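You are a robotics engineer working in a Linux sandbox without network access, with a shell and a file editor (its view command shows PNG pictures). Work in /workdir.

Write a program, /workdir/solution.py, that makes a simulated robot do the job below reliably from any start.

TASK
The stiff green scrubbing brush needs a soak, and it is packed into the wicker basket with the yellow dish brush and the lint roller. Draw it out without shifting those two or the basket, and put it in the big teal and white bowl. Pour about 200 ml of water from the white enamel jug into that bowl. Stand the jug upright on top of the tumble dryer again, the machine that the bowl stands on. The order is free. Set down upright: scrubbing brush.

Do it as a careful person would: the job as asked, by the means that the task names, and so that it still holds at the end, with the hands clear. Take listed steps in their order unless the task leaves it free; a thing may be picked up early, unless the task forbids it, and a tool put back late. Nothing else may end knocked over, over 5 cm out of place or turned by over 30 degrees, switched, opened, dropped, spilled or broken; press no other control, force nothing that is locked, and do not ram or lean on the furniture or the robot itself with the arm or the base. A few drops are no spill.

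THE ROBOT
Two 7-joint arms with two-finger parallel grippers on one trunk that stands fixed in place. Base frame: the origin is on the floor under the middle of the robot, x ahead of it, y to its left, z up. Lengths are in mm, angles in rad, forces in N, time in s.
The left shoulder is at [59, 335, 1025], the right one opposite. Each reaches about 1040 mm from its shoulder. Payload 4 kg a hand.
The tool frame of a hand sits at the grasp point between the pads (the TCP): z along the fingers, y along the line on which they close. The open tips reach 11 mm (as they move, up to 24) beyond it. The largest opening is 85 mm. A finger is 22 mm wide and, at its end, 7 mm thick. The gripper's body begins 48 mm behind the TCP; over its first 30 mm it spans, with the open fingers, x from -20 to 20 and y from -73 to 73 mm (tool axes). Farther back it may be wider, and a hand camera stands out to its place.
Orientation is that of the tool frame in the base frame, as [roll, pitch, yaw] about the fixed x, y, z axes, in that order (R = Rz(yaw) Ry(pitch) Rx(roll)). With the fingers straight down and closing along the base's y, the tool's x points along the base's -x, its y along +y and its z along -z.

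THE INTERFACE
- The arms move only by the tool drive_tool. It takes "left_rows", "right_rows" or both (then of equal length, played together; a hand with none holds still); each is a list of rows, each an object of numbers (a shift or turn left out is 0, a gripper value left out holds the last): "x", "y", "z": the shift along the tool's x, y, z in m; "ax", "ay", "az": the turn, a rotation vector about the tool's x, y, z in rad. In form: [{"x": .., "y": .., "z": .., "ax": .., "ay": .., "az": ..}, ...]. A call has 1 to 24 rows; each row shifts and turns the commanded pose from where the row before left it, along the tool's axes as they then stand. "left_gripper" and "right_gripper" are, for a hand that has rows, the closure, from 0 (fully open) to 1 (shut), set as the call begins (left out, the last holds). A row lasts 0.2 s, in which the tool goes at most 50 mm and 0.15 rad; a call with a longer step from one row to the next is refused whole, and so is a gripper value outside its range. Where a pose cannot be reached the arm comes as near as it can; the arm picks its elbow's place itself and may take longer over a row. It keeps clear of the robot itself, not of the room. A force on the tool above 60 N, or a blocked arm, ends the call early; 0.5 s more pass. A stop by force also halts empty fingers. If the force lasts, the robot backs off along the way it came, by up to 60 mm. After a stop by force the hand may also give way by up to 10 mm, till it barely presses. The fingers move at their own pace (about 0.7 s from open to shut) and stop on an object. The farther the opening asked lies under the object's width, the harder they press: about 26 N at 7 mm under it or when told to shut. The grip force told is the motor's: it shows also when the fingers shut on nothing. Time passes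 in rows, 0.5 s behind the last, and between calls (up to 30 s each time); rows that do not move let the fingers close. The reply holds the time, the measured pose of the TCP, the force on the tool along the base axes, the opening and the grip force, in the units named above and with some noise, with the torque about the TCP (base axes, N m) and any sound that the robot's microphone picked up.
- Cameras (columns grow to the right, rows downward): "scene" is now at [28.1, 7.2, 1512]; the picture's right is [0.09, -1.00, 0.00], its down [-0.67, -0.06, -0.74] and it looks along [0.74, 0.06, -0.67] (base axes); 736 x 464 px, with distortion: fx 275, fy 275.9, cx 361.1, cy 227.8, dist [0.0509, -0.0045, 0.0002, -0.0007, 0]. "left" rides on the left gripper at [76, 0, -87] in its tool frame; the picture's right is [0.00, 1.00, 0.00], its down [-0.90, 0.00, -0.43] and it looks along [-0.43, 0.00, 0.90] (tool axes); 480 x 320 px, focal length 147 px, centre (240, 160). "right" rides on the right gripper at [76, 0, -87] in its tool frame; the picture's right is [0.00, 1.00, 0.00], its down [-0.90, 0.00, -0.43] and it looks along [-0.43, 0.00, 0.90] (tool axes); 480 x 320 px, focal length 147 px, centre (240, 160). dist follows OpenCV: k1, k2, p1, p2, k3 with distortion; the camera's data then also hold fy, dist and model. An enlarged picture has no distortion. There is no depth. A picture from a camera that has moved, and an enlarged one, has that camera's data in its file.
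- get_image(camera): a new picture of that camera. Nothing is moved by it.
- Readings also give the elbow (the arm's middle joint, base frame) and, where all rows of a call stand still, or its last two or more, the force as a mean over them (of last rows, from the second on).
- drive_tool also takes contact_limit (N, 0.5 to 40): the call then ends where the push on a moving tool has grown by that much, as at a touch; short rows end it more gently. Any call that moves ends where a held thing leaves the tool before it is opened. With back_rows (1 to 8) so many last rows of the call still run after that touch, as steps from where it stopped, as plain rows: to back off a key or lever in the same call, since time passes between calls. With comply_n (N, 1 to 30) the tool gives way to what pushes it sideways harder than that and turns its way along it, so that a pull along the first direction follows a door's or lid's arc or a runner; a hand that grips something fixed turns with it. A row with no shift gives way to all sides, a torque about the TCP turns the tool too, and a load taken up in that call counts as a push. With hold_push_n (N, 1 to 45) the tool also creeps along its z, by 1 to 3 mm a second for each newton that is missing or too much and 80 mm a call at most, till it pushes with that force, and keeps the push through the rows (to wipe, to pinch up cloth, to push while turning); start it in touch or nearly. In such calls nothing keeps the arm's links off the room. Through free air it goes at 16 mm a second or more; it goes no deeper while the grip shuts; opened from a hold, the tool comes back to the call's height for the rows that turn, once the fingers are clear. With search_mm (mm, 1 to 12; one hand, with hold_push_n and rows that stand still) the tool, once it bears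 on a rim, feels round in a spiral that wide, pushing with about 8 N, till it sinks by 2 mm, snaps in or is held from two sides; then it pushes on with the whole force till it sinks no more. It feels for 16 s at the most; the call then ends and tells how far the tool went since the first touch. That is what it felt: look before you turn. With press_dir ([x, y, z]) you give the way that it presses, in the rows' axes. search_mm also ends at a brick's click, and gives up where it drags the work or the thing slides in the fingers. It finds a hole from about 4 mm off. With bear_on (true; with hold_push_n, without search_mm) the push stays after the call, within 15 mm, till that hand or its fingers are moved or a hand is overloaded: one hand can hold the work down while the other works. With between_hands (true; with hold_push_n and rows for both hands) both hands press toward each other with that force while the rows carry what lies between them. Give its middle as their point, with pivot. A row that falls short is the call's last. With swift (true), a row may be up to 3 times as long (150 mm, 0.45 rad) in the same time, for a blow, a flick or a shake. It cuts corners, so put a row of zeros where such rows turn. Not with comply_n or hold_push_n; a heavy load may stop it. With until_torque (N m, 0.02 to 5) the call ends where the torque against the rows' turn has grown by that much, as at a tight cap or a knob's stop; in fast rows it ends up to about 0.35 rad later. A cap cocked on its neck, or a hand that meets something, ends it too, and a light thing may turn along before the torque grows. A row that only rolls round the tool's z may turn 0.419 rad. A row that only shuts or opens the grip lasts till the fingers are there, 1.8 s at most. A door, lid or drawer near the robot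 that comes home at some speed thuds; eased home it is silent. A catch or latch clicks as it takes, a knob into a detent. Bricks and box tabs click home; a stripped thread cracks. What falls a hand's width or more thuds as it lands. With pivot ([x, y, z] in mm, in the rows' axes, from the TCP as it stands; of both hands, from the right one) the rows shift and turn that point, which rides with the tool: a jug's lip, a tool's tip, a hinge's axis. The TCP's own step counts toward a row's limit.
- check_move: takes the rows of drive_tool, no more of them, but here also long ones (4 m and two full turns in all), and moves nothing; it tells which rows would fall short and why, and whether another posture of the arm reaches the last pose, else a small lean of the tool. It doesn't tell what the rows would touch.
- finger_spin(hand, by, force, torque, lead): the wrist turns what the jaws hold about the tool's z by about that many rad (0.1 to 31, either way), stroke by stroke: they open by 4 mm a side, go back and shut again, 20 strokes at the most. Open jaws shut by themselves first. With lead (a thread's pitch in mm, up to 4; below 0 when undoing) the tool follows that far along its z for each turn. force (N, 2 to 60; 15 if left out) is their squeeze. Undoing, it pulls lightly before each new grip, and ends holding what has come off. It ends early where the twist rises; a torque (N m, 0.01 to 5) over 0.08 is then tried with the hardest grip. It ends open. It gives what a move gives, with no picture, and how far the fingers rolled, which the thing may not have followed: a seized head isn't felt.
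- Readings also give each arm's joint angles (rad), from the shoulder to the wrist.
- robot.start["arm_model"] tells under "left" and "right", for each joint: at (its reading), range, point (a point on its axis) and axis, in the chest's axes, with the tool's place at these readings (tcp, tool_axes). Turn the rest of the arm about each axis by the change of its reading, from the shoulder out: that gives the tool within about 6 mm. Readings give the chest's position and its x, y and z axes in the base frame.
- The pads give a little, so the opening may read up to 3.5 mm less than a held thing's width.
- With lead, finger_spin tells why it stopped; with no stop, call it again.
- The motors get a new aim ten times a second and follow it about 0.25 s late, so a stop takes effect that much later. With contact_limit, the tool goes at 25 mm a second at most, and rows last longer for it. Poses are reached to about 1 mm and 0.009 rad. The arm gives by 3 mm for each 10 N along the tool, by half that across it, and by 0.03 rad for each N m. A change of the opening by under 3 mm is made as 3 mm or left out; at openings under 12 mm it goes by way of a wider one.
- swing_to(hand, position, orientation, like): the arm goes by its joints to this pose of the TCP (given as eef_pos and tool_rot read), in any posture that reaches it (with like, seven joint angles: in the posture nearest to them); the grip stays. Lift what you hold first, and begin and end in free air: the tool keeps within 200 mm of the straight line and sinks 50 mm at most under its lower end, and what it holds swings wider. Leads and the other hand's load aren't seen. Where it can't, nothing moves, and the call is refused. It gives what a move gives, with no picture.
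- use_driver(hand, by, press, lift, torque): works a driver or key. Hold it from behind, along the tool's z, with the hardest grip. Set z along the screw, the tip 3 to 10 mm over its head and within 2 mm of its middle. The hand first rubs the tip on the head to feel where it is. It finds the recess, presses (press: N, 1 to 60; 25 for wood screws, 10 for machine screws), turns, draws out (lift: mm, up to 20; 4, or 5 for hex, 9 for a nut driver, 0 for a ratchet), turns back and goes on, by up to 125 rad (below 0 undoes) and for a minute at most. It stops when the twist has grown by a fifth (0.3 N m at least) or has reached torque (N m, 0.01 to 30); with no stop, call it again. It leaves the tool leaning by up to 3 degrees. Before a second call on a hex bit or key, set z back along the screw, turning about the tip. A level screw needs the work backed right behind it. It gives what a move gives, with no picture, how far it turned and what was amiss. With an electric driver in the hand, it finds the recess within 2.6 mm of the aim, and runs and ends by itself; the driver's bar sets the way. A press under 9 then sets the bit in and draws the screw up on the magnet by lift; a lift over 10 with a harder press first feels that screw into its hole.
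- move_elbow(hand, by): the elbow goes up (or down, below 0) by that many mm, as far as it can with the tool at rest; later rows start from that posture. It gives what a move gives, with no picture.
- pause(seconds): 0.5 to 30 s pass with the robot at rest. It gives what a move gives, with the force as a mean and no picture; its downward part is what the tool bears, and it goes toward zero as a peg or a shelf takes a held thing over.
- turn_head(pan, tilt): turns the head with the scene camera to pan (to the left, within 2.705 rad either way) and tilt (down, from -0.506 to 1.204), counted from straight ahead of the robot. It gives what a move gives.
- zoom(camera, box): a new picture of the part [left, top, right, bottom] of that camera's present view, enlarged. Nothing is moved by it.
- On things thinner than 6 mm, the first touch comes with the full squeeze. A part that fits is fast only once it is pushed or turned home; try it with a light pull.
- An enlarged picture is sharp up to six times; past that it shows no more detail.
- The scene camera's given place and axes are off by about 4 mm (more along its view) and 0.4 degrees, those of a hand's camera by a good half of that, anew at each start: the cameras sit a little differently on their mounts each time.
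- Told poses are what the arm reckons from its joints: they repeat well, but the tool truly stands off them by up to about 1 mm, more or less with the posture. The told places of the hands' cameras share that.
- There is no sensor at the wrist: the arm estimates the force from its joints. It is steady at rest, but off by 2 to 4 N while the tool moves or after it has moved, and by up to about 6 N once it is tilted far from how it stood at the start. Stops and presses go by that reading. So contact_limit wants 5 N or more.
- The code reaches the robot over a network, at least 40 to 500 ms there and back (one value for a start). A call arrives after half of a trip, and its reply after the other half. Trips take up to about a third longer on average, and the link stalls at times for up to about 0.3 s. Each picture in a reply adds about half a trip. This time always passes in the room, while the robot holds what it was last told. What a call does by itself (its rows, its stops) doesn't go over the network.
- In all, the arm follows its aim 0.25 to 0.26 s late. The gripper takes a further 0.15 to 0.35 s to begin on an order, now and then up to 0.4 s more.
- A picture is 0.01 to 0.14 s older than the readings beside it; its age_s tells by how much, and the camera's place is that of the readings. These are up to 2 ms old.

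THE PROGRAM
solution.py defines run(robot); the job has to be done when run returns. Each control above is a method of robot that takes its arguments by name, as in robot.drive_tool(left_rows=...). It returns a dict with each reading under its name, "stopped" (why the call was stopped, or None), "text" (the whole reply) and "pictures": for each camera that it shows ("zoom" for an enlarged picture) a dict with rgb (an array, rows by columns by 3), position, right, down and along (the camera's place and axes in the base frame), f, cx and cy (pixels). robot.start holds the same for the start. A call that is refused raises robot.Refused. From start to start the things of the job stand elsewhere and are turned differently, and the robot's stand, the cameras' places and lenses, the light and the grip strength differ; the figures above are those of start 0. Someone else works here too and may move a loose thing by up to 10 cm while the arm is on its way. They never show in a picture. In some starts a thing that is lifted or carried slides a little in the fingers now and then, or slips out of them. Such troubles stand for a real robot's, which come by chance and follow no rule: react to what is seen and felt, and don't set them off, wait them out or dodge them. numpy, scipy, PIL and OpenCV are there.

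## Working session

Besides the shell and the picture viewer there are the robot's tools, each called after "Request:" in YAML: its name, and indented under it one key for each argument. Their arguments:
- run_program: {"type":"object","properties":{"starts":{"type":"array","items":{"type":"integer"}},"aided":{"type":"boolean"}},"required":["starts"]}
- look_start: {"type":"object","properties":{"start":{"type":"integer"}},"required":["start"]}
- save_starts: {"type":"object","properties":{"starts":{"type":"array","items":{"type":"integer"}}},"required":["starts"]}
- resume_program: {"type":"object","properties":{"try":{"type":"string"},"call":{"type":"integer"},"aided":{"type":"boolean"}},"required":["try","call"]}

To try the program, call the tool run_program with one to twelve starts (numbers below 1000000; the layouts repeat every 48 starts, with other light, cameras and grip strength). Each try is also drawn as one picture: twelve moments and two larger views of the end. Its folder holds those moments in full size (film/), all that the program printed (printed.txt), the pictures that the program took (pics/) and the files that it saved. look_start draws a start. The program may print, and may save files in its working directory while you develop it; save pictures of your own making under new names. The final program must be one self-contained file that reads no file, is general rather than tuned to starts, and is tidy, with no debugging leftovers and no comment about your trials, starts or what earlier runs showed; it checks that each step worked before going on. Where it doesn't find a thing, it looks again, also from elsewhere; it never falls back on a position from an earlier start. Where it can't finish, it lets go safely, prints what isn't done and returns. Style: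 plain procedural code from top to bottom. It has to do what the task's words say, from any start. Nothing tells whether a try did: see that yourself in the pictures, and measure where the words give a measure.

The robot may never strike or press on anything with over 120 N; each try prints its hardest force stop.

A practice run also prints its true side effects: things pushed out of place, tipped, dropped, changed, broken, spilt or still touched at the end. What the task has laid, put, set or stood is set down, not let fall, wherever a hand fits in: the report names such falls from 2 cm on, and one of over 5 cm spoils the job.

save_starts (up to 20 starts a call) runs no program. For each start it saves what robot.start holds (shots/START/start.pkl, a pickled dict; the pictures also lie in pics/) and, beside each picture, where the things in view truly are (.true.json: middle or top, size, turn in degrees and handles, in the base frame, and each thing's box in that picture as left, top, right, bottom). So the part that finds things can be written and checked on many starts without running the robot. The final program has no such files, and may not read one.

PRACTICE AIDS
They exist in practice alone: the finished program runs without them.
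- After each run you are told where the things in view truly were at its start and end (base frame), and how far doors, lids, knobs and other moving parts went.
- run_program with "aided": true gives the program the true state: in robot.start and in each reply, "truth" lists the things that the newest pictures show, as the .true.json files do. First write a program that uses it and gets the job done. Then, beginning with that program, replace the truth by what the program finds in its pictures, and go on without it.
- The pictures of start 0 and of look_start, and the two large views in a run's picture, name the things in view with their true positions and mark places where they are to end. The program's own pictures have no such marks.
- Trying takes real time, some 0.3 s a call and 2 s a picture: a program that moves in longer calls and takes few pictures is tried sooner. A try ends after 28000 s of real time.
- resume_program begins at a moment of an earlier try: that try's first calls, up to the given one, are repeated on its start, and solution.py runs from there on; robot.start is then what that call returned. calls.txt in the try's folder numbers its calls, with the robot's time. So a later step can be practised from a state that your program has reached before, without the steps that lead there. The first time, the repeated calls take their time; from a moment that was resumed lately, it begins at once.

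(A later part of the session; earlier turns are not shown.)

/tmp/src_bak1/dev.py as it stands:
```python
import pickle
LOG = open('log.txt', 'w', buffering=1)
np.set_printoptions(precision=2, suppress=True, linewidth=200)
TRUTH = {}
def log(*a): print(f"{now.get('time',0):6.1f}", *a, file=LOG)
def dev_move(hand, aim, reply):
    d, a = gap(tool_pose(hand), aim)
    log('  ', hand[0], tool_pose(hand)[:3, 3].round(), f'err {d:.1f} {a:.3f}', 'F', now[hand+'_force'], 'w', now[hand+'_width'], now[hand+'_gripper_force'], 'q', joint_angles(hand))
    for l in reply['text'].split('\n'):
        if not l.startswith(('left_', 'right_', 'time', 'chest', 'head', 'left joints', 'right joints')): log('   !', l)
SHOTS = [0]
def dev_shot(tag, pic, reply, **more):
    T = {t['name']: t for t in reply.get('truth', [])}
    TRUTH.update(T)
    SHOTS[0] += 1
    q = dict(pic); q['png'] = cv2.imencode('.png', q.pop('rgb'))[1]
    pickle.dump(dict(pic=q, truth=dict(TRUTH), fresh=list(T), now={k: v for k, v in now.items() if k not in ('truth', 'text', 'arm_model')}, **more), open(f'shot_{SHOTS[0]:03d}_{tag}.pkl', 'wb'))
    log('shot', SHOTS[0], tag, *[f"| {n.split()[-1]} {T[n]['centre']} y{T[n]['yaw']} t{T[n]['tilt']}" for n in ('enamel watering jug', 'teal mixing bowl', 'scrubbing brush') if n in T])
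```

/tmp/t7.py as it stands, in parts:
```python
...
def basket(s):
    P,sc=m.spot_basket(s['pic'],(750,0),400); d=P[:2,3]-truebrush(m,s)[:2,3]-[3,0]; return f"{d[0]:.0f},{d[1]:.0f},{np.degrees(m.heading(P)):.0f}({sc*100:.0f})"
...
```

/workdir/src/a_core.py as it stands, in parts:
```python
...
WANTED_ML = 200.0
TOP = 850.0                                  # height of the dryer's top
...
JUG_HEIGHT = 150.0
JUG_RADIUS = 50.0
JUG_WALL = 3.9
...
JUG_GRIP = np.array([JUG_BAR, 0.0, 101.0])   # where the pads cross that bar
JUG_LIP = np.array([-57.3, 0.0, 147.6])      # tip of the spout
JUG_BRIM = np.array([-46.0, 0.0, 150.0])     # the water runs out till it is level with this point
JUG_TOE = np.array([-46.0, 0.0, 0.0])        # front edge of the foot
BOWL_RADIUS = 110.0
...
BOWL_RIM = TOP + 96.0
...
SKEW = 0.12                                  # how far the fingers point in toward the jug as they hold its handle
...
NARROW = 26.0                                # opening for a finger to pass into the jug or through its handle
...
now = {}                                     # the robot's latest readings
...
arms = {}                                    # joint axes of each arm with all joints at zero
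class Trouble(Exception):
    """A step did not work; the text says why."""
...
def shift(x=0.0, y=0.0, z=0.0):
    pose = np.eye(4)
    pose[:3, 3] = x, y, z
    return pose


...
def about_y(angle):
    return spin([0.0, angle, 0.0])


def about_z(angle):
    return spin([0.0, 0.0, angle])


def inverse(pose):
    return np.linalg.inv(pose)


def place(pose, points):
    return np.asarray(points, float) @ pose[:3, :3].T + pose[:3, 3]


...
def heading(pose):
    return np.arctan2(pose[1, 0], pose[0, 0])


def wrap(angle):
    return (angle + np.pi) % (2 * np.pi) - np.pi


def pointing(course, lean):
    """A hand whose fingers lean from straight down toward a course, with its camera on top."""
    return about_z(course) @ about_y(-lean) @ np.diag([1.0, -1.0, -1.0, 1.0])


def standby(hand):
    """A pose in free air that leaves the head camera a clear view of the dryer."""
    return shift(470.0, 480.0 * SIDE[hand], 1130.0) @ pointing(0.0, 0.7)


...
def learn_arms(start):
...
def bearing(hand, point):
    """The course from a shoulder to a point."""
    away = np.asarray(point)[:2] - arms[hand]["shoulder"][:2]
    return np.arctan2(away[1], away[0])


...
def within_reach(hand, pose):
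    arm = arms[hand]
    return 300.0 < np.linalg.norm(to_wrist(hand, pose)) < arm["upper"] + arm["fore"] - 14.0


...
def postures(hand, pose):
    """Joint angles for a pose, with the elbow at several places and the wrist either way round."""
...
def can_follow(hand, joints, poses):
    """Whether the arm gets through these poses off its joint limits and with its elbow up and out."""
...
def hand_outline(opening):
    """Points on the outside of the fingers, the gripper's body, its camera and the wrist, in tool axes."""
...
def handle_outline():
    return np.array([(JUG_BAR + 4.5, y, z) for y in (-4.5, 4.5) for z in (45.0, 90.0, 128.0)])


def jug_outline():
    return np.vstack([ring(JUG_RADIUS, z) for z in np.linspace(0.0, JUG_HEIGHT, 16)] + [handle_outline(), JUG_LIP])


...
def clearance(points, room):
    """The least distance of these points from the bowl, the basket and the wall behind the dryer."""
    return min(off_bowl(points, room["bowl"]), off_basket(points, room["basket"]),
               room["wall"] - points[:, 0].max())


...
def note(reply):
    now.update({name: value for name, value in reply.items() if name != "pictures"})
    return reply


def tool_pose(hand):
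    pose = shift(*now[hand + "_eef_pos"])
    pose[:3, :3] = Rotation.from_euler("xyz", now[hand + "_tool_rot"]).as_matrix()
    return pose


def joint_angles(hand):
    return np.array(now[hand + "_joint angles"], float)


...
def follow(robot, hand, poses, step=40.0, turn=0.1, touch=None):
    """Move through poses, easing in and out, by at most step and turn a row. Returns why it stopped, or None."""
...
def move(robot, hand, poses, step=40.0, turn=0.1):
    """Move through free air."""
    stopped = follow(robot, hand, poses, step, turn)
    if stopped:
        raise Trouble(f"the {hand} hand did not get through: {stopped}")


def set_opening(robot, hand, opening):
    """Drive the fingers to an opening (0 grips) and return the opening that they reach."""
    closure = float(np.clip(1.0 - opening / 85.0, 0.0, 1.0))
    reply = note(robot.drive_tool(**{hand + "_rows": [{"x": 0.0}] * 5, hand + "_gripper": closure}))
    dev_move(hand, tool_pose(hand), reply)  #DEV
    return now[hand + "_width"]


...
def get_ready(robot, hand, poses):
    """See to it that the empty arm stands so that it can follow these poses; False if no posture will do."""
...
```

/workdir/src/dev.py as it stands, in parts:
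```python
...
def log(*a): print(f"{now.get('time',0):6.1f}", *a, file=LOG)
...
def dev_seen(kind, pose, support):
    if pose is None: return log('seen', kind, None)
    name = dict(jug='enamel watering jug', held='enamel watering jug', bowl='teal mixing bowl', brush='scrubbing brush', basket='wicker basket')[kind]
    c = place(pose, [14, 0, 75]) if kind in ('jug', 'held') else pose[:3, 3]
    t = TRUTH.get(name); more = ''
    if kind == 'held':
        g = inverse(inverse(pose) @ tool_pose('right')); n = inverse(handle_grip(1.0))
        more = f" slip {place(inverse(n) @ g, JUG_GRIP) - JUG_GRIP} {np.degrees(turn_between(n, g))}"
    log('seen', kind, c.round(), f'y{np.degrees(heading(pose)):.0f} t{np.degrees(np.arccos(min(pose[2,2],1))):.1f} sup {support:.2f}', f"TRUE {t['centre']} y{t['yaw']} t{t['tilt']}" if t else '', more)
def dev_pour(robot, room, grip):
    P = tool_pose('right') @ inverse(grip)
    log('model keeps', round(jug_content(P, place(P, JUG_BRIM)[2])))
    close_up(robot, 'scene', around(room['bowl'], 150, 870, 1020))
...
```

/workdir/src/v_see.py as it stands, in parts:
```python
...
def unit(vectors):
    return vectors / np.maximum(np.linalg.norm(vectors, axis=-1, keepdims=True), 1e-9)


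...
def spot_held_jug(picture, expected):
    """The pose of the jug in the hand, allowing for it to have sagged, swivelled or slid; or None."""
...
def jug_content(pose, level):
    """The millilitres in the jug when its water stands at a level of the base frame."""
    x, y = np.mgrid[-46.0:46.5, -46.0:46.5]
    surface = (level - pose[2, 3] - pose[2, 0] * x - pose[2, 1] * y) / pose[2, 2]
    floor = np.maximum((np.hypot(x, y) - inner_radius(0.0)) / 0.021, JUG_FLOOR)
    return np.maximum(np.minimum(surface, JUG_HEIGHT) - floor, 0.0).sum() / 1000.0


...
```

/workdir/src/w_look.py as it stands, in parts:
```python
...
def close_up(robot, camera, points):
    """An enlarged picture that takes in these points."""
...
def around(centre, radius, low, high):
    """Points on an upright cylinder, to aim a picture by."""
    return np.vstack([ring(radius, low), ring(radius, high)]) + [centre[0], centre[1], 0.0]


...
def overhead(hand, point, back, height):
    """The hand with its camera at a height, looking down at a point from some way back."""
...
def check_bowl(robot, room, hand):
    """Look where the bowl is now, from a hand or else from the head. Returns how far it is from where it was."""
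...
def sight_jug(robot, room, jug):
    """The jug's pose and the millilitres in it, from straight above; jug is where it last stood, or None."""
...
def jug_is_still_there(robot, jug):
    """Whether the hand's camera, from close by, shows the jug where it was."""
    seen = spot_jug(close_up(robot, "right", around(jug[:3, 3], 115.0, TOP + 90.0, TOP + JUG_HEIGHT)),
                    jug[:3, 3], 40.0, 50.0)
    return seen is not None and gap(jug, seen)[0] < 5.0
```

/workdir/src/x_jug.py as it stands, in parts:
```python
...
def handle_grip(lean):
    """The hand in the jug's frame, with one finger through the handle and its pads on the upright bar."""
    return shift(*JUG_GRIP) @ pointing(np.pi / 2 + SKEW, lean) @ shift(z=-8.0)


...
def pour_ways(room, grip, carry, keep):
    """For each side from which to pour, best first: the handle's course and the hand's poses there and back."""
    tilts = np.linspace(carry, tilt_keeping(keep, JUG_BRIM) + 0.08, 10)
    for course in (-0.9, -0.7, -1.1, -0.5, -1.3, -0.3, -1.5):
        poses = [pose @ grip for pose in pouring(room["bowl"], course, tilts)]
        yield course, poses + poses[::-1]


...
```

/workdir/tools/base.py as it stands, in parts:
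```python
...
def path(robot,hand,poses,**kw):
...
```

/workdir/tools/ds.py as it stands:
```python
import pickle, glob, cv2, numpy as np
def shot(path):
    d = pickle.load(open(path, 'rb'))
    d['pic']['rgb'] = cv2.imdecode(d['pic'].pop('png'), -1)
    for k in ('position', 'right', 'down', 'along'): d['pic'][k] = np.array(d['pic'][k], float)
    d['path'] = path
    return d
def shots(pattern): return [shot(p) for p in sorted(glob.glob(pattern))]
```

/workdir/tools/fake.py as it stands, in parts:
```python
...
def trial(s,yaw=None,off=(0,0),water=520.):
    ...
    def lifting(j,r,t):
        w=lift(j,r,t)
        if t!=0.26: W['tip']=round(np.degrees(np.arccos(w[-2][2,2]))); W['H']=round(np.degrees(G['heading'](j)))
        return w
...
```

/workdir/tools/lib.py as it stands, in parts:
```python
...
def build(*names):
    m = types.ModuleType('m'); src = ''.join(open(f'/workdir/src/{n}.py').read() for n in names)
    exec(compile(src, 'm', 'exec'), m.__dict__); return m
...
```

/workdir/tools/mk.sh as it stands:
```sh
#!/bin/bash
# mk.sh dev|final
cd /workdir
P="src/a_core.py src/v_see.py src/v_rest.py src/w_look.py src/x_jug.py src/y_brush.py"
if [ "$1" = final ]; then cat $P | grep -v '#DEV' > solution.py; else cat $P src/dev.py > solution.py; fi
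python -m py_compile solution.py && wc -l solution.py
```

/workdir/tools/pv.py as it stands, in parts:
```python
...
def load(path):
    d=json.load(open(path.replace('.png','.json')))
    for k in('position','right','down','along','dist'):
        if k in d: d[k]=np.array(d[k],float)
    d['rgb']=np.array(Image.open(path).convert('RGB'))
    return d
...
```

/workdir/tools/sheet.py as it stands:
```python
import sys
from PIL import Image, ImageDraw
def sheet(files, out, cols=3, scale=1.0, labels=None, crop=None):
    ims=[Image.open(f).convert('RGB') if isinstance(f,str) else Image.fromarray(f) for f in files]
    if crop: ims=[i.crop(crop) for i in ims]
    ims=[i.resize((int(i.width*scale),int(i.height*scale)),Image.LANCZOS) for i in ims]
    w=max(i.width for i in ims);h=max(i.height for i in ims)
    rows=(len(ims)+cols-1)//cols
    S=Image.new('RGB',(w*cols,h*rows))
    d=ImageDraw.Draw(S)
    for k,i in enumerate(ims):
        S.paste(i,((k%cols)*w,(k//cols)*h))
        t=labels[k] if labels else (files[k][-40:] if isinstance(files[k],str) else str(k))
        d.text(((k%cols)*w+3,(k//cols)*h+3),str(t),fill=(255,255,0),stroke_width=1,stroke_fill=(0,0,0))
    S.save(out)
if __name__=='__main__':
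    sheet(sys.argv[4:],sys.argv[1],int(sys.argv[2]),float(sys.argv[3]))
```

```bash
cd /workdir; cat > /tmp/t4.py <<'E'
import sys; sys.path.insert(0,'/workdir/tools')
from lib import *
import pickle
m=build('a_core','v_see','v_rest','w_look','x_jug','y_brush')
st=pickle.load(open('/workdir/shots/1/start.pkl','rb')); m.note(st); m.learn_arms(st)
print({k:v for k,v in m.arms['right'].items() if k in('upper','fore','hand','shoulder')}, m.arms['right']['range'].T)
P=m.postures('right',m.standby('right'))
for (x,y) in ((968,-109),(1010,-60),(1010,-200),(900,-30),(780,-200),(780,-50)):
  room=dict(bowl=np.array([min(x-250,649.),-113]),basket=m.shift(734,y+300,850),wall=1080)
  out=[]
  for H in range(-125,-35,10):
    jug=m.shift(x,y,850)@m.about_z(np.radians(H))
    r=''
    for lean in (1.0,1.15,1.3):
        grip=m.handle_grip(lean); look=m.overhead('right',jug[:3,3],85,1205)
        before = jug @ grip @ m.shift(z=-55.0)
        way = [look, m.shift(z=70.0) @ before, before] + [pose @ grip for pose in m.lifting(jug, room, 0.55)]
        reach=[m.within_reach('right',p) for p in way]
        if not all(reach): r+='r' if reach[3] else 'R'; continue
        n=sum(m.can_follow('right',q,way) for q in P)
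        if n==0: r+='x'; continue
        ok=any(m.can_follow('right',q,way+poses+way[:0:-1]) for _,poses in m.pour_ways(room,grip,0.55,220) for q in P)
        r+='+' if ok else 'p'
    out.append(f'{H}:{r}')
  print(x,y,round(np.degrees(m.bearing('right',(x,y)))),*out,flush=True)
E
python /tmp/t4.py
```

```text
{'shoulder': array([  60.1, -335.4, 1024.8]), 'upper': np.float64(420.74984783712694), 'fore': np.float64(314.42750110031534), 'hand': np.float64(309.5000265169781)} [[-3.1 -2.2 -3.1  0.  -3.1 -2.  -3.1]
 [ 3.1  2.2  3.1  2.5  3.1  2.   3.1]]
968 -109 14 -125:rrr -115:rrr -105:rr+ -95:r++ -85:+++ -75:+++ -65:Rxx -55:RRR -45:RRR
1010 -60 16 -125:RRR -115:Rrr -105:rrr -95:rrr -85:rr+ -75:Rxx -65:RRR -55:RRR -45:RRR
1010 -200 8 -125:rrr -115:rrr -105:rr+ -95:r++ -85:r++ -75:Rxx -65:RRR -55:RRR -45:RRR
900 -30 20 -125:rrr -115:rrx -105:r++ -95:+++ -85:+++ -75:++x -65:+++ -55:xxx -45:RRx
780 -200 11 -125:+++ -115:+++ -105:+++ -95:+++ -85:+++ -75:+++ -65:+++ -55:+xx -45:xxx
780 -50 22 -125:rxx -115:+++ -105:+++ -95:+++ -85:+++ -75:+xx -65:+++ -55:+++ -45:+++
```

```bash
cd /workdir; cat > src/x_jug.py <<'E'


# ---------------------------------------------------------------- the jug's way to the bowl

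def tilt_keeping(water, edge):
    """The tilt toward the spout at which that many millilitres stand level with a point of the jug."""
    return optimize.brentq(lambda tilt: jug_content(about_y(-tilt) @ shift(*-edge), 0.0) - water, -0.1, 1.5)


def tipped(jug, tilt):
    """The standing jug rocked forward onto the front edge of its foot."""
    return jug @ shift(*JUG_TOE) @ about_y(-tilt) @ shift(*-JUG_TOE)


def lifting(jug, room, tilt):
    """The jug's poses from standing, over rocking toward a tilt as far as there is room, to above the bowl's rim.

    Tilted, the jug hangs more nearly under the fingers and so strains their hold less."""
    way = [jug]
    for angle in np.linspace(0.0, tilt, 8)[1:]:
        if angle > 0.25 and clearance(place(tipped(jug, angle), jug_outline()), room) < 6.0:
            break
        way.append(shift(z=4.0 * angle) @ tipped(jug, angle))
    to_bowl = room["bowl"] - jug[:2, 3]
    high = shift(*(to_bowl - 190.0 * unit(to_bowl)) / 2, BOWL_RIM - TOP + 20.0) @ tipped(jug, tilt)
    return way + [shift(z=25.0) @ way[-1], high]


def pouring(bowl, course, tilts):
    """The jug's poses at these tilts, with its lip near the bowl's middle and its belly just clear of the rim."""
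    heights = BOWL_RIM + 10.0 + np.minimum(JUG_LIP[2] * np.cos(tilts), (BOWL_RADIUS - 30.0) / np.tan(tilts))
    return [shift(*bowl, height) @ about_z(course) @ shift(30.0) @ about_y(-tilt) @ shift(*-JUG_LIP)
            for tilt, height in zip(tilts, heights)]


def pour_ways(room, grip, carry, keep):
    """For each side from which to pour, best first: the handle's course and the hand's poses there and back."""
    tilts = np.linspace(carry, tilt_keeping(keep, JUG_BRIM) + 0.08, 10)
    for course in (-0.9, -0.7, -1.1, -0.5, -1.3, -0.3, -1.5):
        poses = [pose @ grip for pose in pouring(room["bowl"], course, tilts)]
        yield course, poses + poses[::-1]


def handle_amiss(jug):
    """How far the handle points off the course at which the right hand takes it most easily."""
    return wrap(heading(jug) - bearing("right", jug[:3, 3]) + 1.75)


def handle_grips(jug, room, carry):
    """The grips, with a finger through the handle, for which there is room and reach.

    Each is given as the hand's pose in the jug's frame, and its poses from above the handle to the jug lifted."""
    lift = lifting(jug, room, carry)
    for lean in (1.0, 1.15, 1.3):
        grip = shift(*JUG_GRIP) @ pointing(np.pi / 2 + SKEW, lean) @ shift(z=-8.0)
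        before = jug @ grip @ shift(z=-55.0)
        way = [shift(z=70.0) @ before, before] + [pose @ grip for pose in lift]
        if all(within_reach("right", pose) and clearance(place(pose, hand_outline(NARROW)), room) > 5.0
               for pose in way):
            yield grip, way


def ready_grip(robot, room, jug, carry, keep):
    """A grip on the handle with which the arm, as it then stands, can do the whole pouring; or None."""
    if abs(handle_amiss(jug)) > 0.5:
        return None
    look = tool_pose("right")
    for grip, way in handle_grips(jug, room, carry):
        if any(get_ready(robot, "right", [look] + way + poses + way[::-1])
               for _, poses in pour_ways(room, grip, carry, keep)):
            move(robot, "right", [look])
            return grip
    return None


# ---------------------------------------------------------------- turning the jug's handle to the right

def turn_needed(jug, room, carry):
    """A turn on the spot after which the handle can be taken, without it meeting anything on the way."""
    for amiss in (0.0, -0.12, 0.12, -0.24, 0.24, -0.36, 0.36):
        short = wrap(amiss - handle_amiss(jug))
        if abs(short) > 0.1 and any(handle_grips(jug @ about_z(short), room, carry)):
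            for turn in (short, short - np.copysign(2 * np.pi, short)):
                if all(clearance(place(jug @ about_z(angle), handle_outline()), room) > 4.0
                       for angle in np.linspace(np.copysign(0.1, turn), turn, 40)):
                    return turn
    raise Trouble("the jug's handle cannot be brought round")


def rim_pinch(jug, course, side, lean):
    """The hand pinching the rim on the left or right with the lower corners of its fingertips."""
    depth = 13.0
    corner = shift(-depth / np.tan(2 * lean), side * (JUG_RADIUS - JUG_WALL + 0.5), JUG_HEIGHT - depth)
    return shift(*jug[:3, 3]) @ about_z(course) @ corner @ pointing(0.0, lean) @ shift(11.0, 0.0, -24.5)


def strokes(jug, room, wanted):
    """Arcs along which the hand can turn the jug the wanted way, pinching it off its spout; the best come first."""
    step = np.copysign(0.08, wanted)
    courses = bearing("right", jug[:3, 3]) + 0.15 + step * np.arange(-14, 15)
    found = []
    for side, lean in ((1, 1.02), (-1, 1.02), (1, 1.2), (-1, 1.2)):
        poses = [rim_pinch(jug, course, side, lean) for course in courses]
        free = [within_reach("right", shift(z=35.0) @ pose)
                and clearance(place(pose, hand_outline(NARROW)), room) > 4.0 for pose in poses] + [False]
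        for first, course in enumerate(courses):
            if free[first] and abs(wrap(course + side * np.pi / 2 - heading(jug))) < 2.1:
                most = min(free.index(False, first) - first - 1, round(wanted / step), 18)
                found += [(20.0 * lean - count, abs(2 * first + count - 28), poses[first:first + count + 1])
                          for count in range(most, 0, -4)]
    return [poses for _, _, poses in sorted(found, key=lambda stroke: stroke[:2])]


def turn_jug(robot, room, jug, carry):
    """Turn the jug on the spot by its rim, as far toward a good hold as one stroke goes."""
    look, above = tool_pose("right"), shift(z=35.0)
    wanted = turn_needed(jug, room, carry)
    for arc in strokes(jug, room, wanted):
        if get_ready(robot, "right", [look, above @ arc[0]] + arc + [above @ arc[-1], look]):
            break
    else:
        raise Trouble("the arm has no posture for turning the jug")
    log("turn needed", round(np.degrees(wanted)), "stroke", round(np.degrees(0.08 * (len(arc) - 1))))  #DEV
    set_opening(robot, "right", NARROW)
    move(robot, "right", [look, above @ arc[0]])
    if jug_is_still_there(robot, jug):
        if not follow(robot, "right", [arc[0]], 6.0, touch=8.0) and 2.0 < set_opening(robot, "right", 0.0) < 10.0:
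            follow(robot, "right", arc[1:], 20.0, 0.06)
        set_opening(robot, "right", NARROW)
        move(robot, "right", [above @ tool_pose("right")], 10.0)


# ---------------------------------------------------------------- pouring

def take_handle(robot, jug, grip):
    """Reach through the jug's handle in stages and grip it; False if the jug was not where it had been."""
    before = jug @ grip @ shift(z=-55.0)
    set_opening(robot, "right", NARROW)
    move(robot, "right", [shift(z=70.0) @ before, before])
    for back in (30.0, 0.0):
        if not jug_is_still_there(robot, jug) or follow(robot, "right", [jug @ grip @ shift(z=-back)], 6.0, touch=8.0):
            return False
    return jug_is_still_there(robot, jug) and 5.0 < set_opening(robot, "right", 0.0) < 14.0


def leave_handle(robot):
    """Open the fingers a little, draw them straight back out of the handle, and raise the hand."""
    set_opening(robot, "right", NARROW - 4.0)
    out = tool_pose("right") @ shift(z=-55.0)
    move(robot, "right", [out], 10.0)
    move(robot, "right", [shift(z=70.0) @ out])


def carry_jug(robot, poses, grip, step, turn):
    """Move the held jug through poses and look at it. Returns the hand's pose in the jug's frame, as it is now."""
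    move(robot, "right", [pose @ grip for pose in poses], step, turn)
    if now["right_width"] < 4.0:
        raise Trouble("the jug has left the hand")
    expected = tool_pose("right") @ inverse(grip)
    seen = spot_held_jug(close_up(robot, "right", place(expected, around((25.0, 0.0), 100.0, 90.0, 160.0))), expected)
    return grip if seen is None else inverse(seen) @ tool_pose("right")


def free_spot(jug, room):
    """The jug's old place or, if the bowl has come too near that, the nearest one toward the basket."""
    spots = [shift(x, y) @ jug for y in np.arange(0.0, 121.0, 20.0) for x in (0.0, 20.0, -20.0, 40.0)]
    return next((spot for spot in spots if clearance(place(spot, jug_outline()), room) > 4.0), jug)


def stand_jug(robot, room, spot, grip, back):
    """Carry the jug back along some poses, lower it onto the front edge of its foot and rock it upright."""
    way = lifting(spot, room, 0.24)[::-1]
    grip = carry_jug(robot, back + way[:2] if back else way[1:2], grip, 20.0, 0.05)
    move(robot, "right", [pose @ grip for pose in way[2:]], 4.0, 0.04)


def pour(robot, room, jug, grip, carry, keep):
    """Lift the gripped jug, tilt it over the bowl till it keeps that many millilitres, and stand it back."""
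    way, back = lifting(jug, room, carry), []
    try:
        grip = carry_jug(robot, way[1:-1], grip, 8.0, 0.05)
        back = way[-1:]
        grip = carry_jug(robot, back, grip, 15.0, 0.05)
        for _ in range(4):
            course = next((course for course, poses in pour_ways(room, grip, carry, keep)
                           if can_follow("right", joint_angles("right"), poses)), None)
            if course is None:
                raise Trouble("the arm cannot tilt the jug over the bowl")
            grip = carry_jug(robot, pouring(room["bowl"], course, [carry]), grip, 20.0, 0.05)
            if check_bowl(robot, room, "scene") < 12.0:
                break
        else:
            raise Trouble("the bowl does not stay in its place")
        tilt, last = carry, tilt_keeping(keep, JUG_BRIM)
        for aim, turn in ((last - 0.25, 0.04), (last - 0.05, 0.015), (last, 0.008)):
            back = pouring(room["bowl"], course, np.linspace(aim, carry, 10))[1:] + way[-1:]
            grip = carry_jug(robot, pouring(room["bowl"], course, np.linspace(tilt, aim, 6))[1:], grip, 20.0, turn)
            tilt = aim
        note(robot.pause(seconds=3.0))
        dev_pour(robot, room, grip)  #DEV
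    finally:
        if now["right_width"] >= 4.0:
            stand_jug(robot, room, free_spot(jug, room), grip, back)


def pour_water(robot, room):
    """Look at the jug, then turn it or pour from it, till it stands on the dryer with the wanted amount gone."""
    jug, water = sight_jug(robot, room, None)
    keep = aim = water - WANTED_ML
    if keep < 20.0:
        raise Trouble("the jug holds too little water")
    for _ in range(14):
        carry = np.clip(tilt_keeping(water, JUG_LIP) - 0.17, 0.1, 0.55)
        grip = ready_grip(robot, room, jug, carry, aim)
        poured = False
        if grip is None:
            turn_jug(robot, room, jug, carry)
        else:
            try:
                if take_handle(robot, jug, grip):
                    pour(robot, room, jug, grip, carry, aim)
                    poured = True
            except Trouble as trouble:
                print(f"Starting over with the jug: {trouble}.")
            leave_handle(robot)
        jug, water = sight_jug(robot, room, jug)
        if water < keep + 30.0:
            return keep + WANTED_ML - water
        if poured:
            aim = max(aim - (water - keep), keep - 60.0)
    raise Trouble(f"only about {max(keep + WANTED_ML - water, 0.0):.0f} ml have been poured")
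E
sed -i '/^LEEWAY/d' src/a_core.py
sed -i 's/n = inverse(handle_grip(1.0))/n = inverse(shift(*JUG_GRIP) @ pointing(np.pi \/ 2 + SKEW, 1.0) @ shift(z=-8.0))/' src/dev.py
sed -i 's/if t!=0.26: W/if t!=0.24: W/' tools/fake.py
tools/mk.sh dev
python tools/fake.py 0 1 2 3 4 5 6 7 8 9 > /tmp/f1.txt & python tools/fake.py 10 11 12 13 14 15 16 17 18 19 > /tmp/f2.txt; wait; cat /tmp/f1.txt /tmp/f2.txt
```

```text
1174 solution.py
0 yaw None off (0, 0): -160/78; -82/83 | H -94 tip 32 hand 67 jug 13 swings 6 2.8s
1 yaw None off (0, 0): -26/28 | H -88 tip 32 hand 71 jug 13 swings 4 1.9s
2 yaw None off (0, 0): 145/83; 62/64 | H -88 tip 32 hand 47 jug 13 swings 5 3.7s
3 yaw None off (0, 0):  | H -90 tip 32 hand 68 jug 13 swings 5 0.5s
4 yaw None off (0, 0): -147/60; -87/83 | H -81 tip 32 hand 53 jug 12 swings 6 5.4s
5 yaw None off (0, 0): -180/50; -129/64; -65/55 | H -73 tip 32 hand 43 jug 12 swings 6 8.2s
6 yaw None off (0, 0): 246/83; 164/83; 81/83 | H -82 tip 32 hand 17 jug 3 swings 7 3.2s
7 yaw None off (0, 0):  | H -86 tip 32 hand 15 jug 13 swings 5 0.6s
8 yaw None off (0, 0): 76/78 | H -84 tip 32 hand 52 jug 13 swings 5 2.0s
9 yaw None off (0, 0):  | H -90 tip 32 hand 37 jug 13 swings 4 0.4s
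10 yaw None off (0, 0): 57/55 | H -81 tip 23 hand 34 jug 8 swings 4 0.9s
11 yaw None off (0, 0): -147/69; -79/69 | H -71 tip 32 hand 54 jug 13 swings 6 1.7s
12 yaw None off (0, 0): -176/73; -103/83 | H -70 tip 32 hand 46 jug 12 swings 6 2.0s
13 yaw None off (0, 0): 181/55; 126/55; 71/55 | H -104 tip 18 hand 35 jug 12 swings 5 2.0s
14 yaw None off (0, 0): -173/69; -104/73; -31/32 | H -88 tip 32 hand 45 jug 13 swings 5 1.3s
15 yaw None off (0, 0): 61/60 | H -91 tip 32 hand 54 jug 12 swings 4 0.9s
16 yaw None off (0, 0): -77/60 | H -70 tip 32 hand 83 jug 12 swings 4 2.0s
17 yaw None off (0, 0): -144/78; -66/64 | H -86 tip 32 hand 73 jug 12 swings 6 1.6s
18 yaw None off (0, 0): 107/83 | H -105 tip 23 hand 15 jug 11 swings 6 2.3s
19 yaw None off (0, 0):  | H -76 tip 18 hand 70 jug 13 swings 4 0.4s
```

Request:
run_program:
  starts: [3,16]
  aided: true

```text
start 3: the program ran to its end; ended at 180 s after 82 calls; force stops 0; side effects: none; picture: runs/013_start3/film.png
truly, at the start (base frame, mm): scrubbing brush middle [618.0, 80.0, 900.0], turned 0.0 degrees; teal mixing bowl middle [510.0, -197.0, 898.0], turned -163.0 degrees; enamel watering jug middle [856.0, -180.0, 925.0], turned -90.0 degrees; tumble dryer top top [695.0, -20.0, 850.0], turned -90.0 degrees; dish brush middle [621.0, 140.0, 878.0], turned 0.0 degrees; lint roller middle [621.0, 16.0, 884.0], turned 0.0 degrees; wicker basket middle [621.0, 80.0, 915.0], turned 0.0 degrees; tumble dryer program dial middle [396.0, -15.0, 776.0], turned to 0.0 degrees (shut 0.0, open 315.0); tumble dryer start button middle [404.0, -275.0, 760.0], slid to -0.0 (shut 0.0, open 2.0); tumble dryer power button middle [404.0, -170.0, 760.0], slid to -0.0 (shut 0.0, open 2.0); tumble dryer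 water tank middle [478.0, 168.0, 768.0], slid to 0.0 (shut 0.0, open 200.0)
truly, at the end (base frame, mm): scrubbing brush middle [512.0, -198.0, 924.0], turned -50.0 degrees; teal mixing bowl middle [510.0, -197.0, 898.0], turned -163.0 degrees; enamel watering jug middle [855.0, -177.0, 925.0], turned -95.0 degrees; tumble dryer top top [695.0, -20.0, 850.0], turned -90.0 degrees; dish brush middle [621.0, 140.0, 878.0], turned 0.0 degrees; lint roller middle [621.0, 16.0, 884.0], turned 0.0 degrees; orange hand towel middle [619.0, 618.0, 853.0], its own corners [[465.0, 833.0, 853.0], [467.0, 429.0, 854.0], [760.0, 414.0, 859.0], [760.0, 817.0, 857.0]], 100% lying open; washing machine power button middle [424.0, 470.0, 760.0], slid to -0.0 (shut 0.0, open 2.0); washing machine program dial middle [416.0, 625.0, 776.0], turned to 0.0 degrees (shut 0.0, open 315.0); washing machine start button middle [424.0, 365.0, 760.0], slid to -0.0 (shut 0.0, open 2.0); tumble dryer start button middle [404.0, -275.0, 760.0], slid to -0.0 (shut 0.0, open 2.0)
truly, parts that move: tumble dryer program dial turns from 0 (shut) to 315 (open) degrees: 0 at the start, 0 to 0 on the way, 0 at the end; tumble dryer start button slides from 0 (shut) to 2 (open) mm: -0 at the start, -0 to -0 on the way, -0 at the end; tumble dryer power button slides from 0 (shut) to 2 (open) mm: -0 at the start, -0 to -0 on the way, -0 at the end; tumble dryer water tank slides from 0 (shut) to 200 (open) mm: 0 at the start, 0 to 0 on the way, 0 at the end; washing machine power button slides from 0 (shut) to 2 (open) mm: -0 at the start, -0 to -0 on the way, -0 at the end; washing machine program dial turns from 0 (shut) to 315 (open) degrees: 0 at the start, 0 to 0 on the way, 0 at the end; washing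 machine start button slides from 0 (shut) to 2 (open) mm: -0 at the start, -0 to -0 on the way, -0 at the end
About 178 ml are poured, and the jug stands on the dryer.
The scrubbing brush stands in the bowl.

start 16: the program ran to its end; ended at 184 s after 93 calls; force stops 0; side effects: none; picture: runs/013_start16/film.png
truly, at the start (base frame, mm): scrubbing brush middle [747.0, 237.0, 900.0], turned 0.0 degrees; teal mixing bowl middle [577.0, -115.0, 898.0], turned 64.0 degrees; enamel watering jug middle [861.0, -156.0, 925.0], turned -10.0 degrees; tumble dryer top top [745.0, 80.0, 850.0], turned -90.0 degrees; dish brush middle [750.0, 297.0, 878.0], turned 0.0 degrees; lint roller middle [750.0, 173.0, 884.0], turned 0.0 degrees; tumble dryer start button middle [454.0, -175.0, 760.0], slid to -0.0 (shut 0.0, open 2.0); tumble dryer power button middle [454.0, -70.0, 760.0], slid to -0.0 (shut 0.0, open 2.0); washing machine power button middle [474.0, 570.0, 760.0], slid to -0.0 (shut 0.0, open 2.0)
truly, at the end (base frame, mm): scrubbing brush middle [577.0, -115.0, 924.0], turned -41.0 degrees; teal mixing bowl middle [577.0, -115.0, 898.0], turned 64.0 degrees; enamel watering jug middle [853.0, -170.0, 925.0], turned -67.0 degrees; tumble dryer top top [745.0, 80.0, 850.0], turned -90.0 degrees; dish brush middle [750.0, 297.0, 878.0], turned 0.0 degrees; lint roller middle [750.0, 173.0, 884.0], turned 0.0 degrees; washing machine start button middle [474.0, 465.0, 760.0], slid to -0.0 (shut 0.0, open 2.0); washing machine power button middle [474.0, 570.0, 760.0], slid to -0.0 (shut 0.0, open 2.0); chest freezer lid middle [658.0, -680.0, 822.0], turned to -0.0 degrees (shut 0.0, open 80.0); orange hand towel middle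 [669.0, 718.0, 853.0], its own corners [[515.0, 933.0, 853.0], [517.0, 529.0, 854.0], [810.0, 514.0, 859.0], [809.0, 917.0, 857.0]], 100% lying open; tumble dryer water tank middle [528.0, 268.0, 768.0], slid to 0.0 (shut 0.0, open 200.0); washing machine program dial middle [466.0, 725.0, 776.0], turned to 0.0 degrees (shut 0.0, open 315.0); wicker basket middle [750.0, 237.0, 915.0], turned 0.0 degrees
truly, parts that move: tumble dryer start button slides from 0 (shut) to 2 (open) mm: -0 at the start, -0 to -0 on the way, -0 at the end; tumble dryer power button slides from 0 (shut) to 2 (open) mm: -0 at the start, -0 to -0 on the way, -0 at the end; washing machine power button slides from 0 (shut) to 2 (open) mm: -0 at the start, -0 to -0 on the way, -0 at the end; washing machine start button slides from 0 (shut) to 2 (open) mm: -0 at the start, -0 to -0 on the way, -0 at the end; tumble dryer water tank slides from 0 (shut) to 200 (open) mm: 0 at the start, 0 to 0 on the way, 0 at the end; washing machine program dial turns from 0 (shut) to 315 (open) degrees: 0 at the start, 0 to 0 on the way, 0 at the end; chest freezer lid turns from 0 (shut) to 80 (open) degrees: -0 at the start, -0 to -0 on the way, -0 at the end; tumble dryer program dial turns from 0 (shut) to 315 (open) degrees: 0 at the start, 0 to 0 on the way, 0 at the end
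About 177 ml are poured, and the jug stands on the dryer.
The scrubbing brush stands in the bowl.
```

```bash
cd /workdir; cat > tools/lg.sh <<'E'
#!/bin/bash
# compact log: $1 run folder
grep -v ' shot ' runs/$1/log.txt | sed -e 's/ q \[.*//; s/\.0\b//g; s/\. / /g; s/\.\]/]/g; s/,//g; s/  */ /g'
E
tools/lg.sh 013_start16
```

```text
 9.9 run l [ 470 481 1130] err 0.7 0.003 F [-1.7 2.2 -2.5] w 85.2 0.2
 9.9 camera error left [-2.9 -0.7 7.5]
 17.4 run r [ 470 -480 1129] err 0.6 0.003 F [1.1 0.9 0.1] w 85.2 0.1
 17.4 camera error right [-3.4 2.3 1.8]
 18.8 seen bowl [ 574 -117 850] y0 t0 sup 0.82 TRUE [577 -115 898] y64 t0 
 18.8 seen basket [750 231 850] y-0 t0 sup 0.93 TRUE [750 237 915] y0 t0 
 22.8 hover r [ 783 -118 1119] err 2 0.004 F [-0.4 0.3 -0.3] w 85.2 0.1
 22.8 seen jug [ 862 -156 925] y-10 t0 sup 110.90 TRUE [861 -156 925] y-10 t0 
 24.8 hover r [ 764 -174 1090] err 0.8 0.002 F [-1.2 1.8 0.9] w 85.2 0
 24.8 seen jug [ 863 -157 925] y-11 t0 sup 114.19 TRUE [861 -156 925] y-10 t0 
 24.8 water 585 support 49
 24.8 wall 1031
 30.2 retire r [ 470 -480 1129] err 1 0.006 F [0.4 2.7 -1.2] w 85.2 0.1
 32.4 get_ready r [ 470 -480 1131] err 0.7 0.004 F [-1.2 0.4 0.4] w 85.2 0
 32.4 turn needed -77 stroke 60
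 34.8 turn_jug r [ 470 -480 1130] err 0 0.000 F [-1.3 0.3 0.6] w 25.7 0.1
 40.4 turn_jug r [ 879 -192 1044] err 1 0.009 F [-2.2 4.4 -0.4] w 25.7 0
 40.4 seen jug [ 863 -153 925] y-2 t0 sup 107.16 TRUE [861 -156 925] y-10 t0 
 44 turn_jug r [ 879 -192 1009] err 1.1 0.004 F [-2.1 2.5 -0.2] w 25.7 0.1
 46.2 turn_jug r [ 878 -191 1009] err 0 0.000 F [-4.1 2 -1.2] w 6.8 24.2
 50.7 turn_jug r [ 832 -200 1009] err 1.3 0.005 F [-0.8 -3.8 0.7] w 6.8 23.5
 52.9 turn_jug r [ 833 -199 1009] err 0 0.000 F [-1.2 -1.2 -0.3] w 26.4 0
 54.7 turn_jug r [ 832 -199 1044] err 0.6 0.000 F [-1.2 0 -1.9] w 26.4 0
 56.9 hover r [ 765 -174 1090] err 1.4 0.002 F [-1.3 -0.4 -0.7] w 26.4 0.1
 59.3 hover r [ 765 -174 1090] err 0 0.000 F [-1.2 0.4 0.6] w 85.2 0
 59.3 seen jug [ 854 -168 925] y-69 t0 sup 133.88 TRUE [854 -168 925] y-68 t0 
 59.3 water 586 support 50
 59.3 wall 1029
 61.1 ready_grip r [ 765 -174 1090] err 0 0.000 F [-1.2 0.3 0.6] w 85.2 0
 63.5 take_handle r [ 765 -174 1090] err 0 0.000 F [-1 0.3 0.6] w 25.7 0
 65.7 take_handle r [ 833 -258 985] err 0.3 0.004 F [-2.5 1.7 1.8] w 25.7 0.1
 65.7 seen jug [ 855 -168 925] y-68 t0 sup 159.86 TRUE [854 -168 925] y-68 t0 
 68.2 take_handle r [ 851 -249 971] err 0.8 0.004 F [-2.6 1 0] w 25.7 0.1
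 68.2 seen jug [ 854 -168 925] y-67 t0 sup 154.36 TRUE [854 -168 925] y-68 t0 
 71 take_handle r [ 874 -237 956] err 0.4 0.006 F [-3.9 2.2 0.6] w 25.7 0
 71 seen jug [ 854 -168 925] y-69 t0 sup 119.99 TRUE [854 -168 925] y-68 t0 
 73.7 take_handle r [ 873 -235 956] err 0 0.000 F [-2.9 2.9 -0.4] w 8.7 24.5
 77.5 carry_jug r [ 851 -178 1029] err 2.2 0.014 F [-1.2 -0.3 -11.1] w 9.6 23.9
 77.5 seen held [ 849 -135 964] y-76 t29.8 sup 157.27 TRUE [848 -135 964] y-77 t30 slip [ 2.7 0.7 -5.3] [-5 -1.2 -6.9]
 80.5 carry_jug r [ 803 -170 1124] err 2.2 0.012 F [-1.4 0.1 -10] w 9.6 23.9
 80.5 seen held [ 795 -125 1061] y-69 t27.5 sup 148.31 TRUE [794 -125 1061] y-68 t28 slip [ 2.8 0.8 -5.8] [-5.5 -1.3 -6.3]
 83.4 carry_jug r [ 674 -256 1119] err 0.5 0.004 F [-1.3 1.2 -10.2] w 8.7 23.8
 83.4 seen held [ 653 -216 1055] y-52 t29 sup 164.46 TRUE [652 -218 1055] y-52 t29 slip [ 2.4 2 -5.4] [-8.4 -2.1 -6.6]
 83.4 seen bowl [ 575 -117 849] y0 t0 sup 0.92 TRUE [577 -115 898] y64 t0 
 86.6 carry_jug r [ 664 -245 1108] err 0.8 0.010 F [-1.3 1.7 -10.8] w 8.7 23.5
 86.6 seen held [ 657 -220 1036] y-48 t45.5 sup 165.77 TRUE [656 -221 1035] y-51 t46 slip [ 3.4 5.6 -4.9] [-8.7 -2.2 -3.7]
 91.1 carry_jug r [ 651 -234 1104] err 0.2 0.007 F [-1.1 1 -9.7] w 8.7 24.1
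 91.1 seen held [ 656 -220 1026] y-48 t57.6 sup 149.84 TRUE [655 -221 1025] y-54 t58 slip [ 2.6 8.3 -6.9] [-11.3 -2 -1.7]
 94.9 carry_jug r [ 644 -233 1104] err 0.8 0.006 F [-1 0.6 -7.9] w 8.7 23.8
 94.9 seen held [ 654 -219 1027] y-51 t60 sup 148.80 TRUE [653 -220 1026] y-57 t60 slip [ 2.6 8.3 -6.9] [-11.3 -2 -1.7]
 98.8 model keeps 386
 102.9 carry_jug r [ 721 -224 1120] err 0.6 0.009 F [-2.7 2.8 -7.5] w 8.7 23.4
 107.6 carry_jug r [ 852 -211 1014] err 1 0.007 F [-2.9 0.6 -8.1] w 8.7 23.6
 107.6 seen held [ 846 -150 961] y-72 t14.8 sup 154.49 TRUE [845 -151 961] y-72 t15 slip [ 1.5 4.2 -8.1] [-14.5 -3.1 -5 ]
 112.3 stand_jug r [ 867 -240 961] err 0.9 0.007 F [-2.6 2.4 -5.8] w 8.7 23.7
 115.1 leave_handle r [ 867 -240 959] err 0 0.000 F [-2.1 2.6 -2.1] w 22.3 0.1
 117.3 leave_handle r [ 823 -269 976] err 0.7 0.002 F [-1.5 2.3 -1.2] w 22.3 0.2
 118.6 leave_handle r [ 824 -268 1046] err 0.7 0.001 F [-1.8 2.3 -3.2] w 22.3 0
 121.2 hover r [ 766 -174 1090] err 1.2 0.003 F [-1 -0.6 -0.9] w 22.3 0
 124 hover r [ 766 -174 1090] err 0 0.000 F [-0.9 -0.6 -0.9] w 85.2 0.1
 124 seen jug [ 853 -170 925] y-68 t0 sup 131.28 TRUE [853 -170 925] y-67 t0 
 124 water 408 support 47
 124 wall 1030
 127.8 retire r [ 469 -480 1130] err 1.3 0.003 F [-1.3 2 -0.9] w 85.2 0.1
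 130.7 hover l [ 689 240 1074] err 0.7 0.008 F [-1.7 3.1 -2.9] w 85.2 0.1
 130.7 seen brush [748 237 858] y-0 t0 sup 0.96 TRUE [747 237 900] y0 t0 
 133.7 retire l [ 470 480 1129] err 0.9 0.011 F [-1.1 1.1 -1.5] w 85.2 0.1
 135.8 get_ready l [ 470 480 1130] err 0.2 0.003 F [-1 0.6 -2.4] w 85.2 0.1
 138 take_brush l [ 470 480 1130] err 0 0.000 F [-0.9 0.6 -2.5] w 55.2 0.1
 142.2 take_brush l [ 743 238 1030] err 1.4 0.004 F [-1.9 2.3 -2.2] w 55.2 0.1
 142.2 seen brush [749 237 858] y-0 t0 sup 0.93 TRUE [747 237 900] y0 t0 
 145.2 take_brush l [743 236 978] err 1.3 0.006 F [-0.5 0.7 -0.2] w 55.2 0.1
 145.2 seen brush [748 237 858] y-0 t0 sup 0.89 TRUE [747 237 900] y0 t0 
 148.3 take_brush l [744 236 939] err 1.4 0.009 F [-0.8 0 -1] w 55.2 0.1
 148.3 seen brush [748 237 858] y0 t0 sup 0.89 TRUE [747 237 900] y0 t0 
 149.7 take_brush l [742 237 939] err 0.4 0.005 F [-0.6 -0.7 -0.8] w 55.2 0
 151.9 take_brush l [742 237 939] err 0 0.000 F [0.6 0 -0.1] w 25.7 24.2
 154.9 move_brush l [ 742 236 1090] err 0.5 0.000 F [0.4 1 -1.4] w 25.7 24.6
 159.2 move_brush l [ 571 -113 1088] err 0.8 0.005 F [-0.1 1.1 -1.2] w 26 24.1
 159.2 seen bowl [ 577 -116 848] y0 t0 sup 0.72 TRUE [577 -115 898] y64 t0 
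 160.5 move_brush l [ 574 -114 1088] err 1.1 0.004 F [0.4 0.2 -1.3] w 26 23.5
 160.5 seen bowl [ 577 -116 849] y0 t0 sup 0.70 TRUE [577 -115 898] y64 t0 
 162.1 move_brush l [ 574 -111 1038] err 1.6 0.005 F [-0.6 1 -2.9] w 26 24.7
 162.1 seen bowl [ 577 -115 849] y0 t0 sup 0.73 TRUE [577 -115 898] y64 t0 
 164 move_brush l [ 572 -112 988] err 0.9 0.005 F [0.6 2 -2.5] w 26 23.7
 166.8 lower_brush l [ 573 -112 966] err 12.8 0.004 F [-0.9 1.9 1] w 26 23.6
 166.8 ! stopped in row 11 (left hand): the force on the tool changed by as much as was asked; the commanded pose now lies on the row's line as far along as the tool got
 168.3 lower_brush l [ 573 -112 966] err 12.7 0.005 F [-0.9 1.5 1.6] w 26 23.8
 168.3 ! stopped in row 5 (left hand): the force on the tool changed by as much as was asked; the commanded pose now lies on the row's line as far along as the tool got
 170.3 soak_brush l [ 573 -112 966] err 0 0.000 F [-0.9 1.7 1.1] w 55.2 0.1
 172.3 soak_brush l [ 573 -112 1060] err 0.5 0.003 F [-0.2 2.6 -1.9] w 55.2 0
 175.3 hover l [ 690 239 1076] err 1.9 0.003 F [-2.7 0.9 -2.2] w 55.2 0.1
 177.2 hover l [ 690 240 1076] err 0 0.000 F [-1.8 1.2 -2.1] w 85.2 0.1
 180.2 hover l [ 530 -73 1073] err 1.4 0.003 F [0.3 3.2 -3.2] w 85.2 0
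 180.2 seen brush [ 578 -117 882] y-41 t0 sup 0.91 TRUE [577 -115 924] y-41 t1 
 184.4 retire l [ 471 480 1129] err 1.2 0.005 F [0.6 1.9 -2.5] w 85.2 0
```

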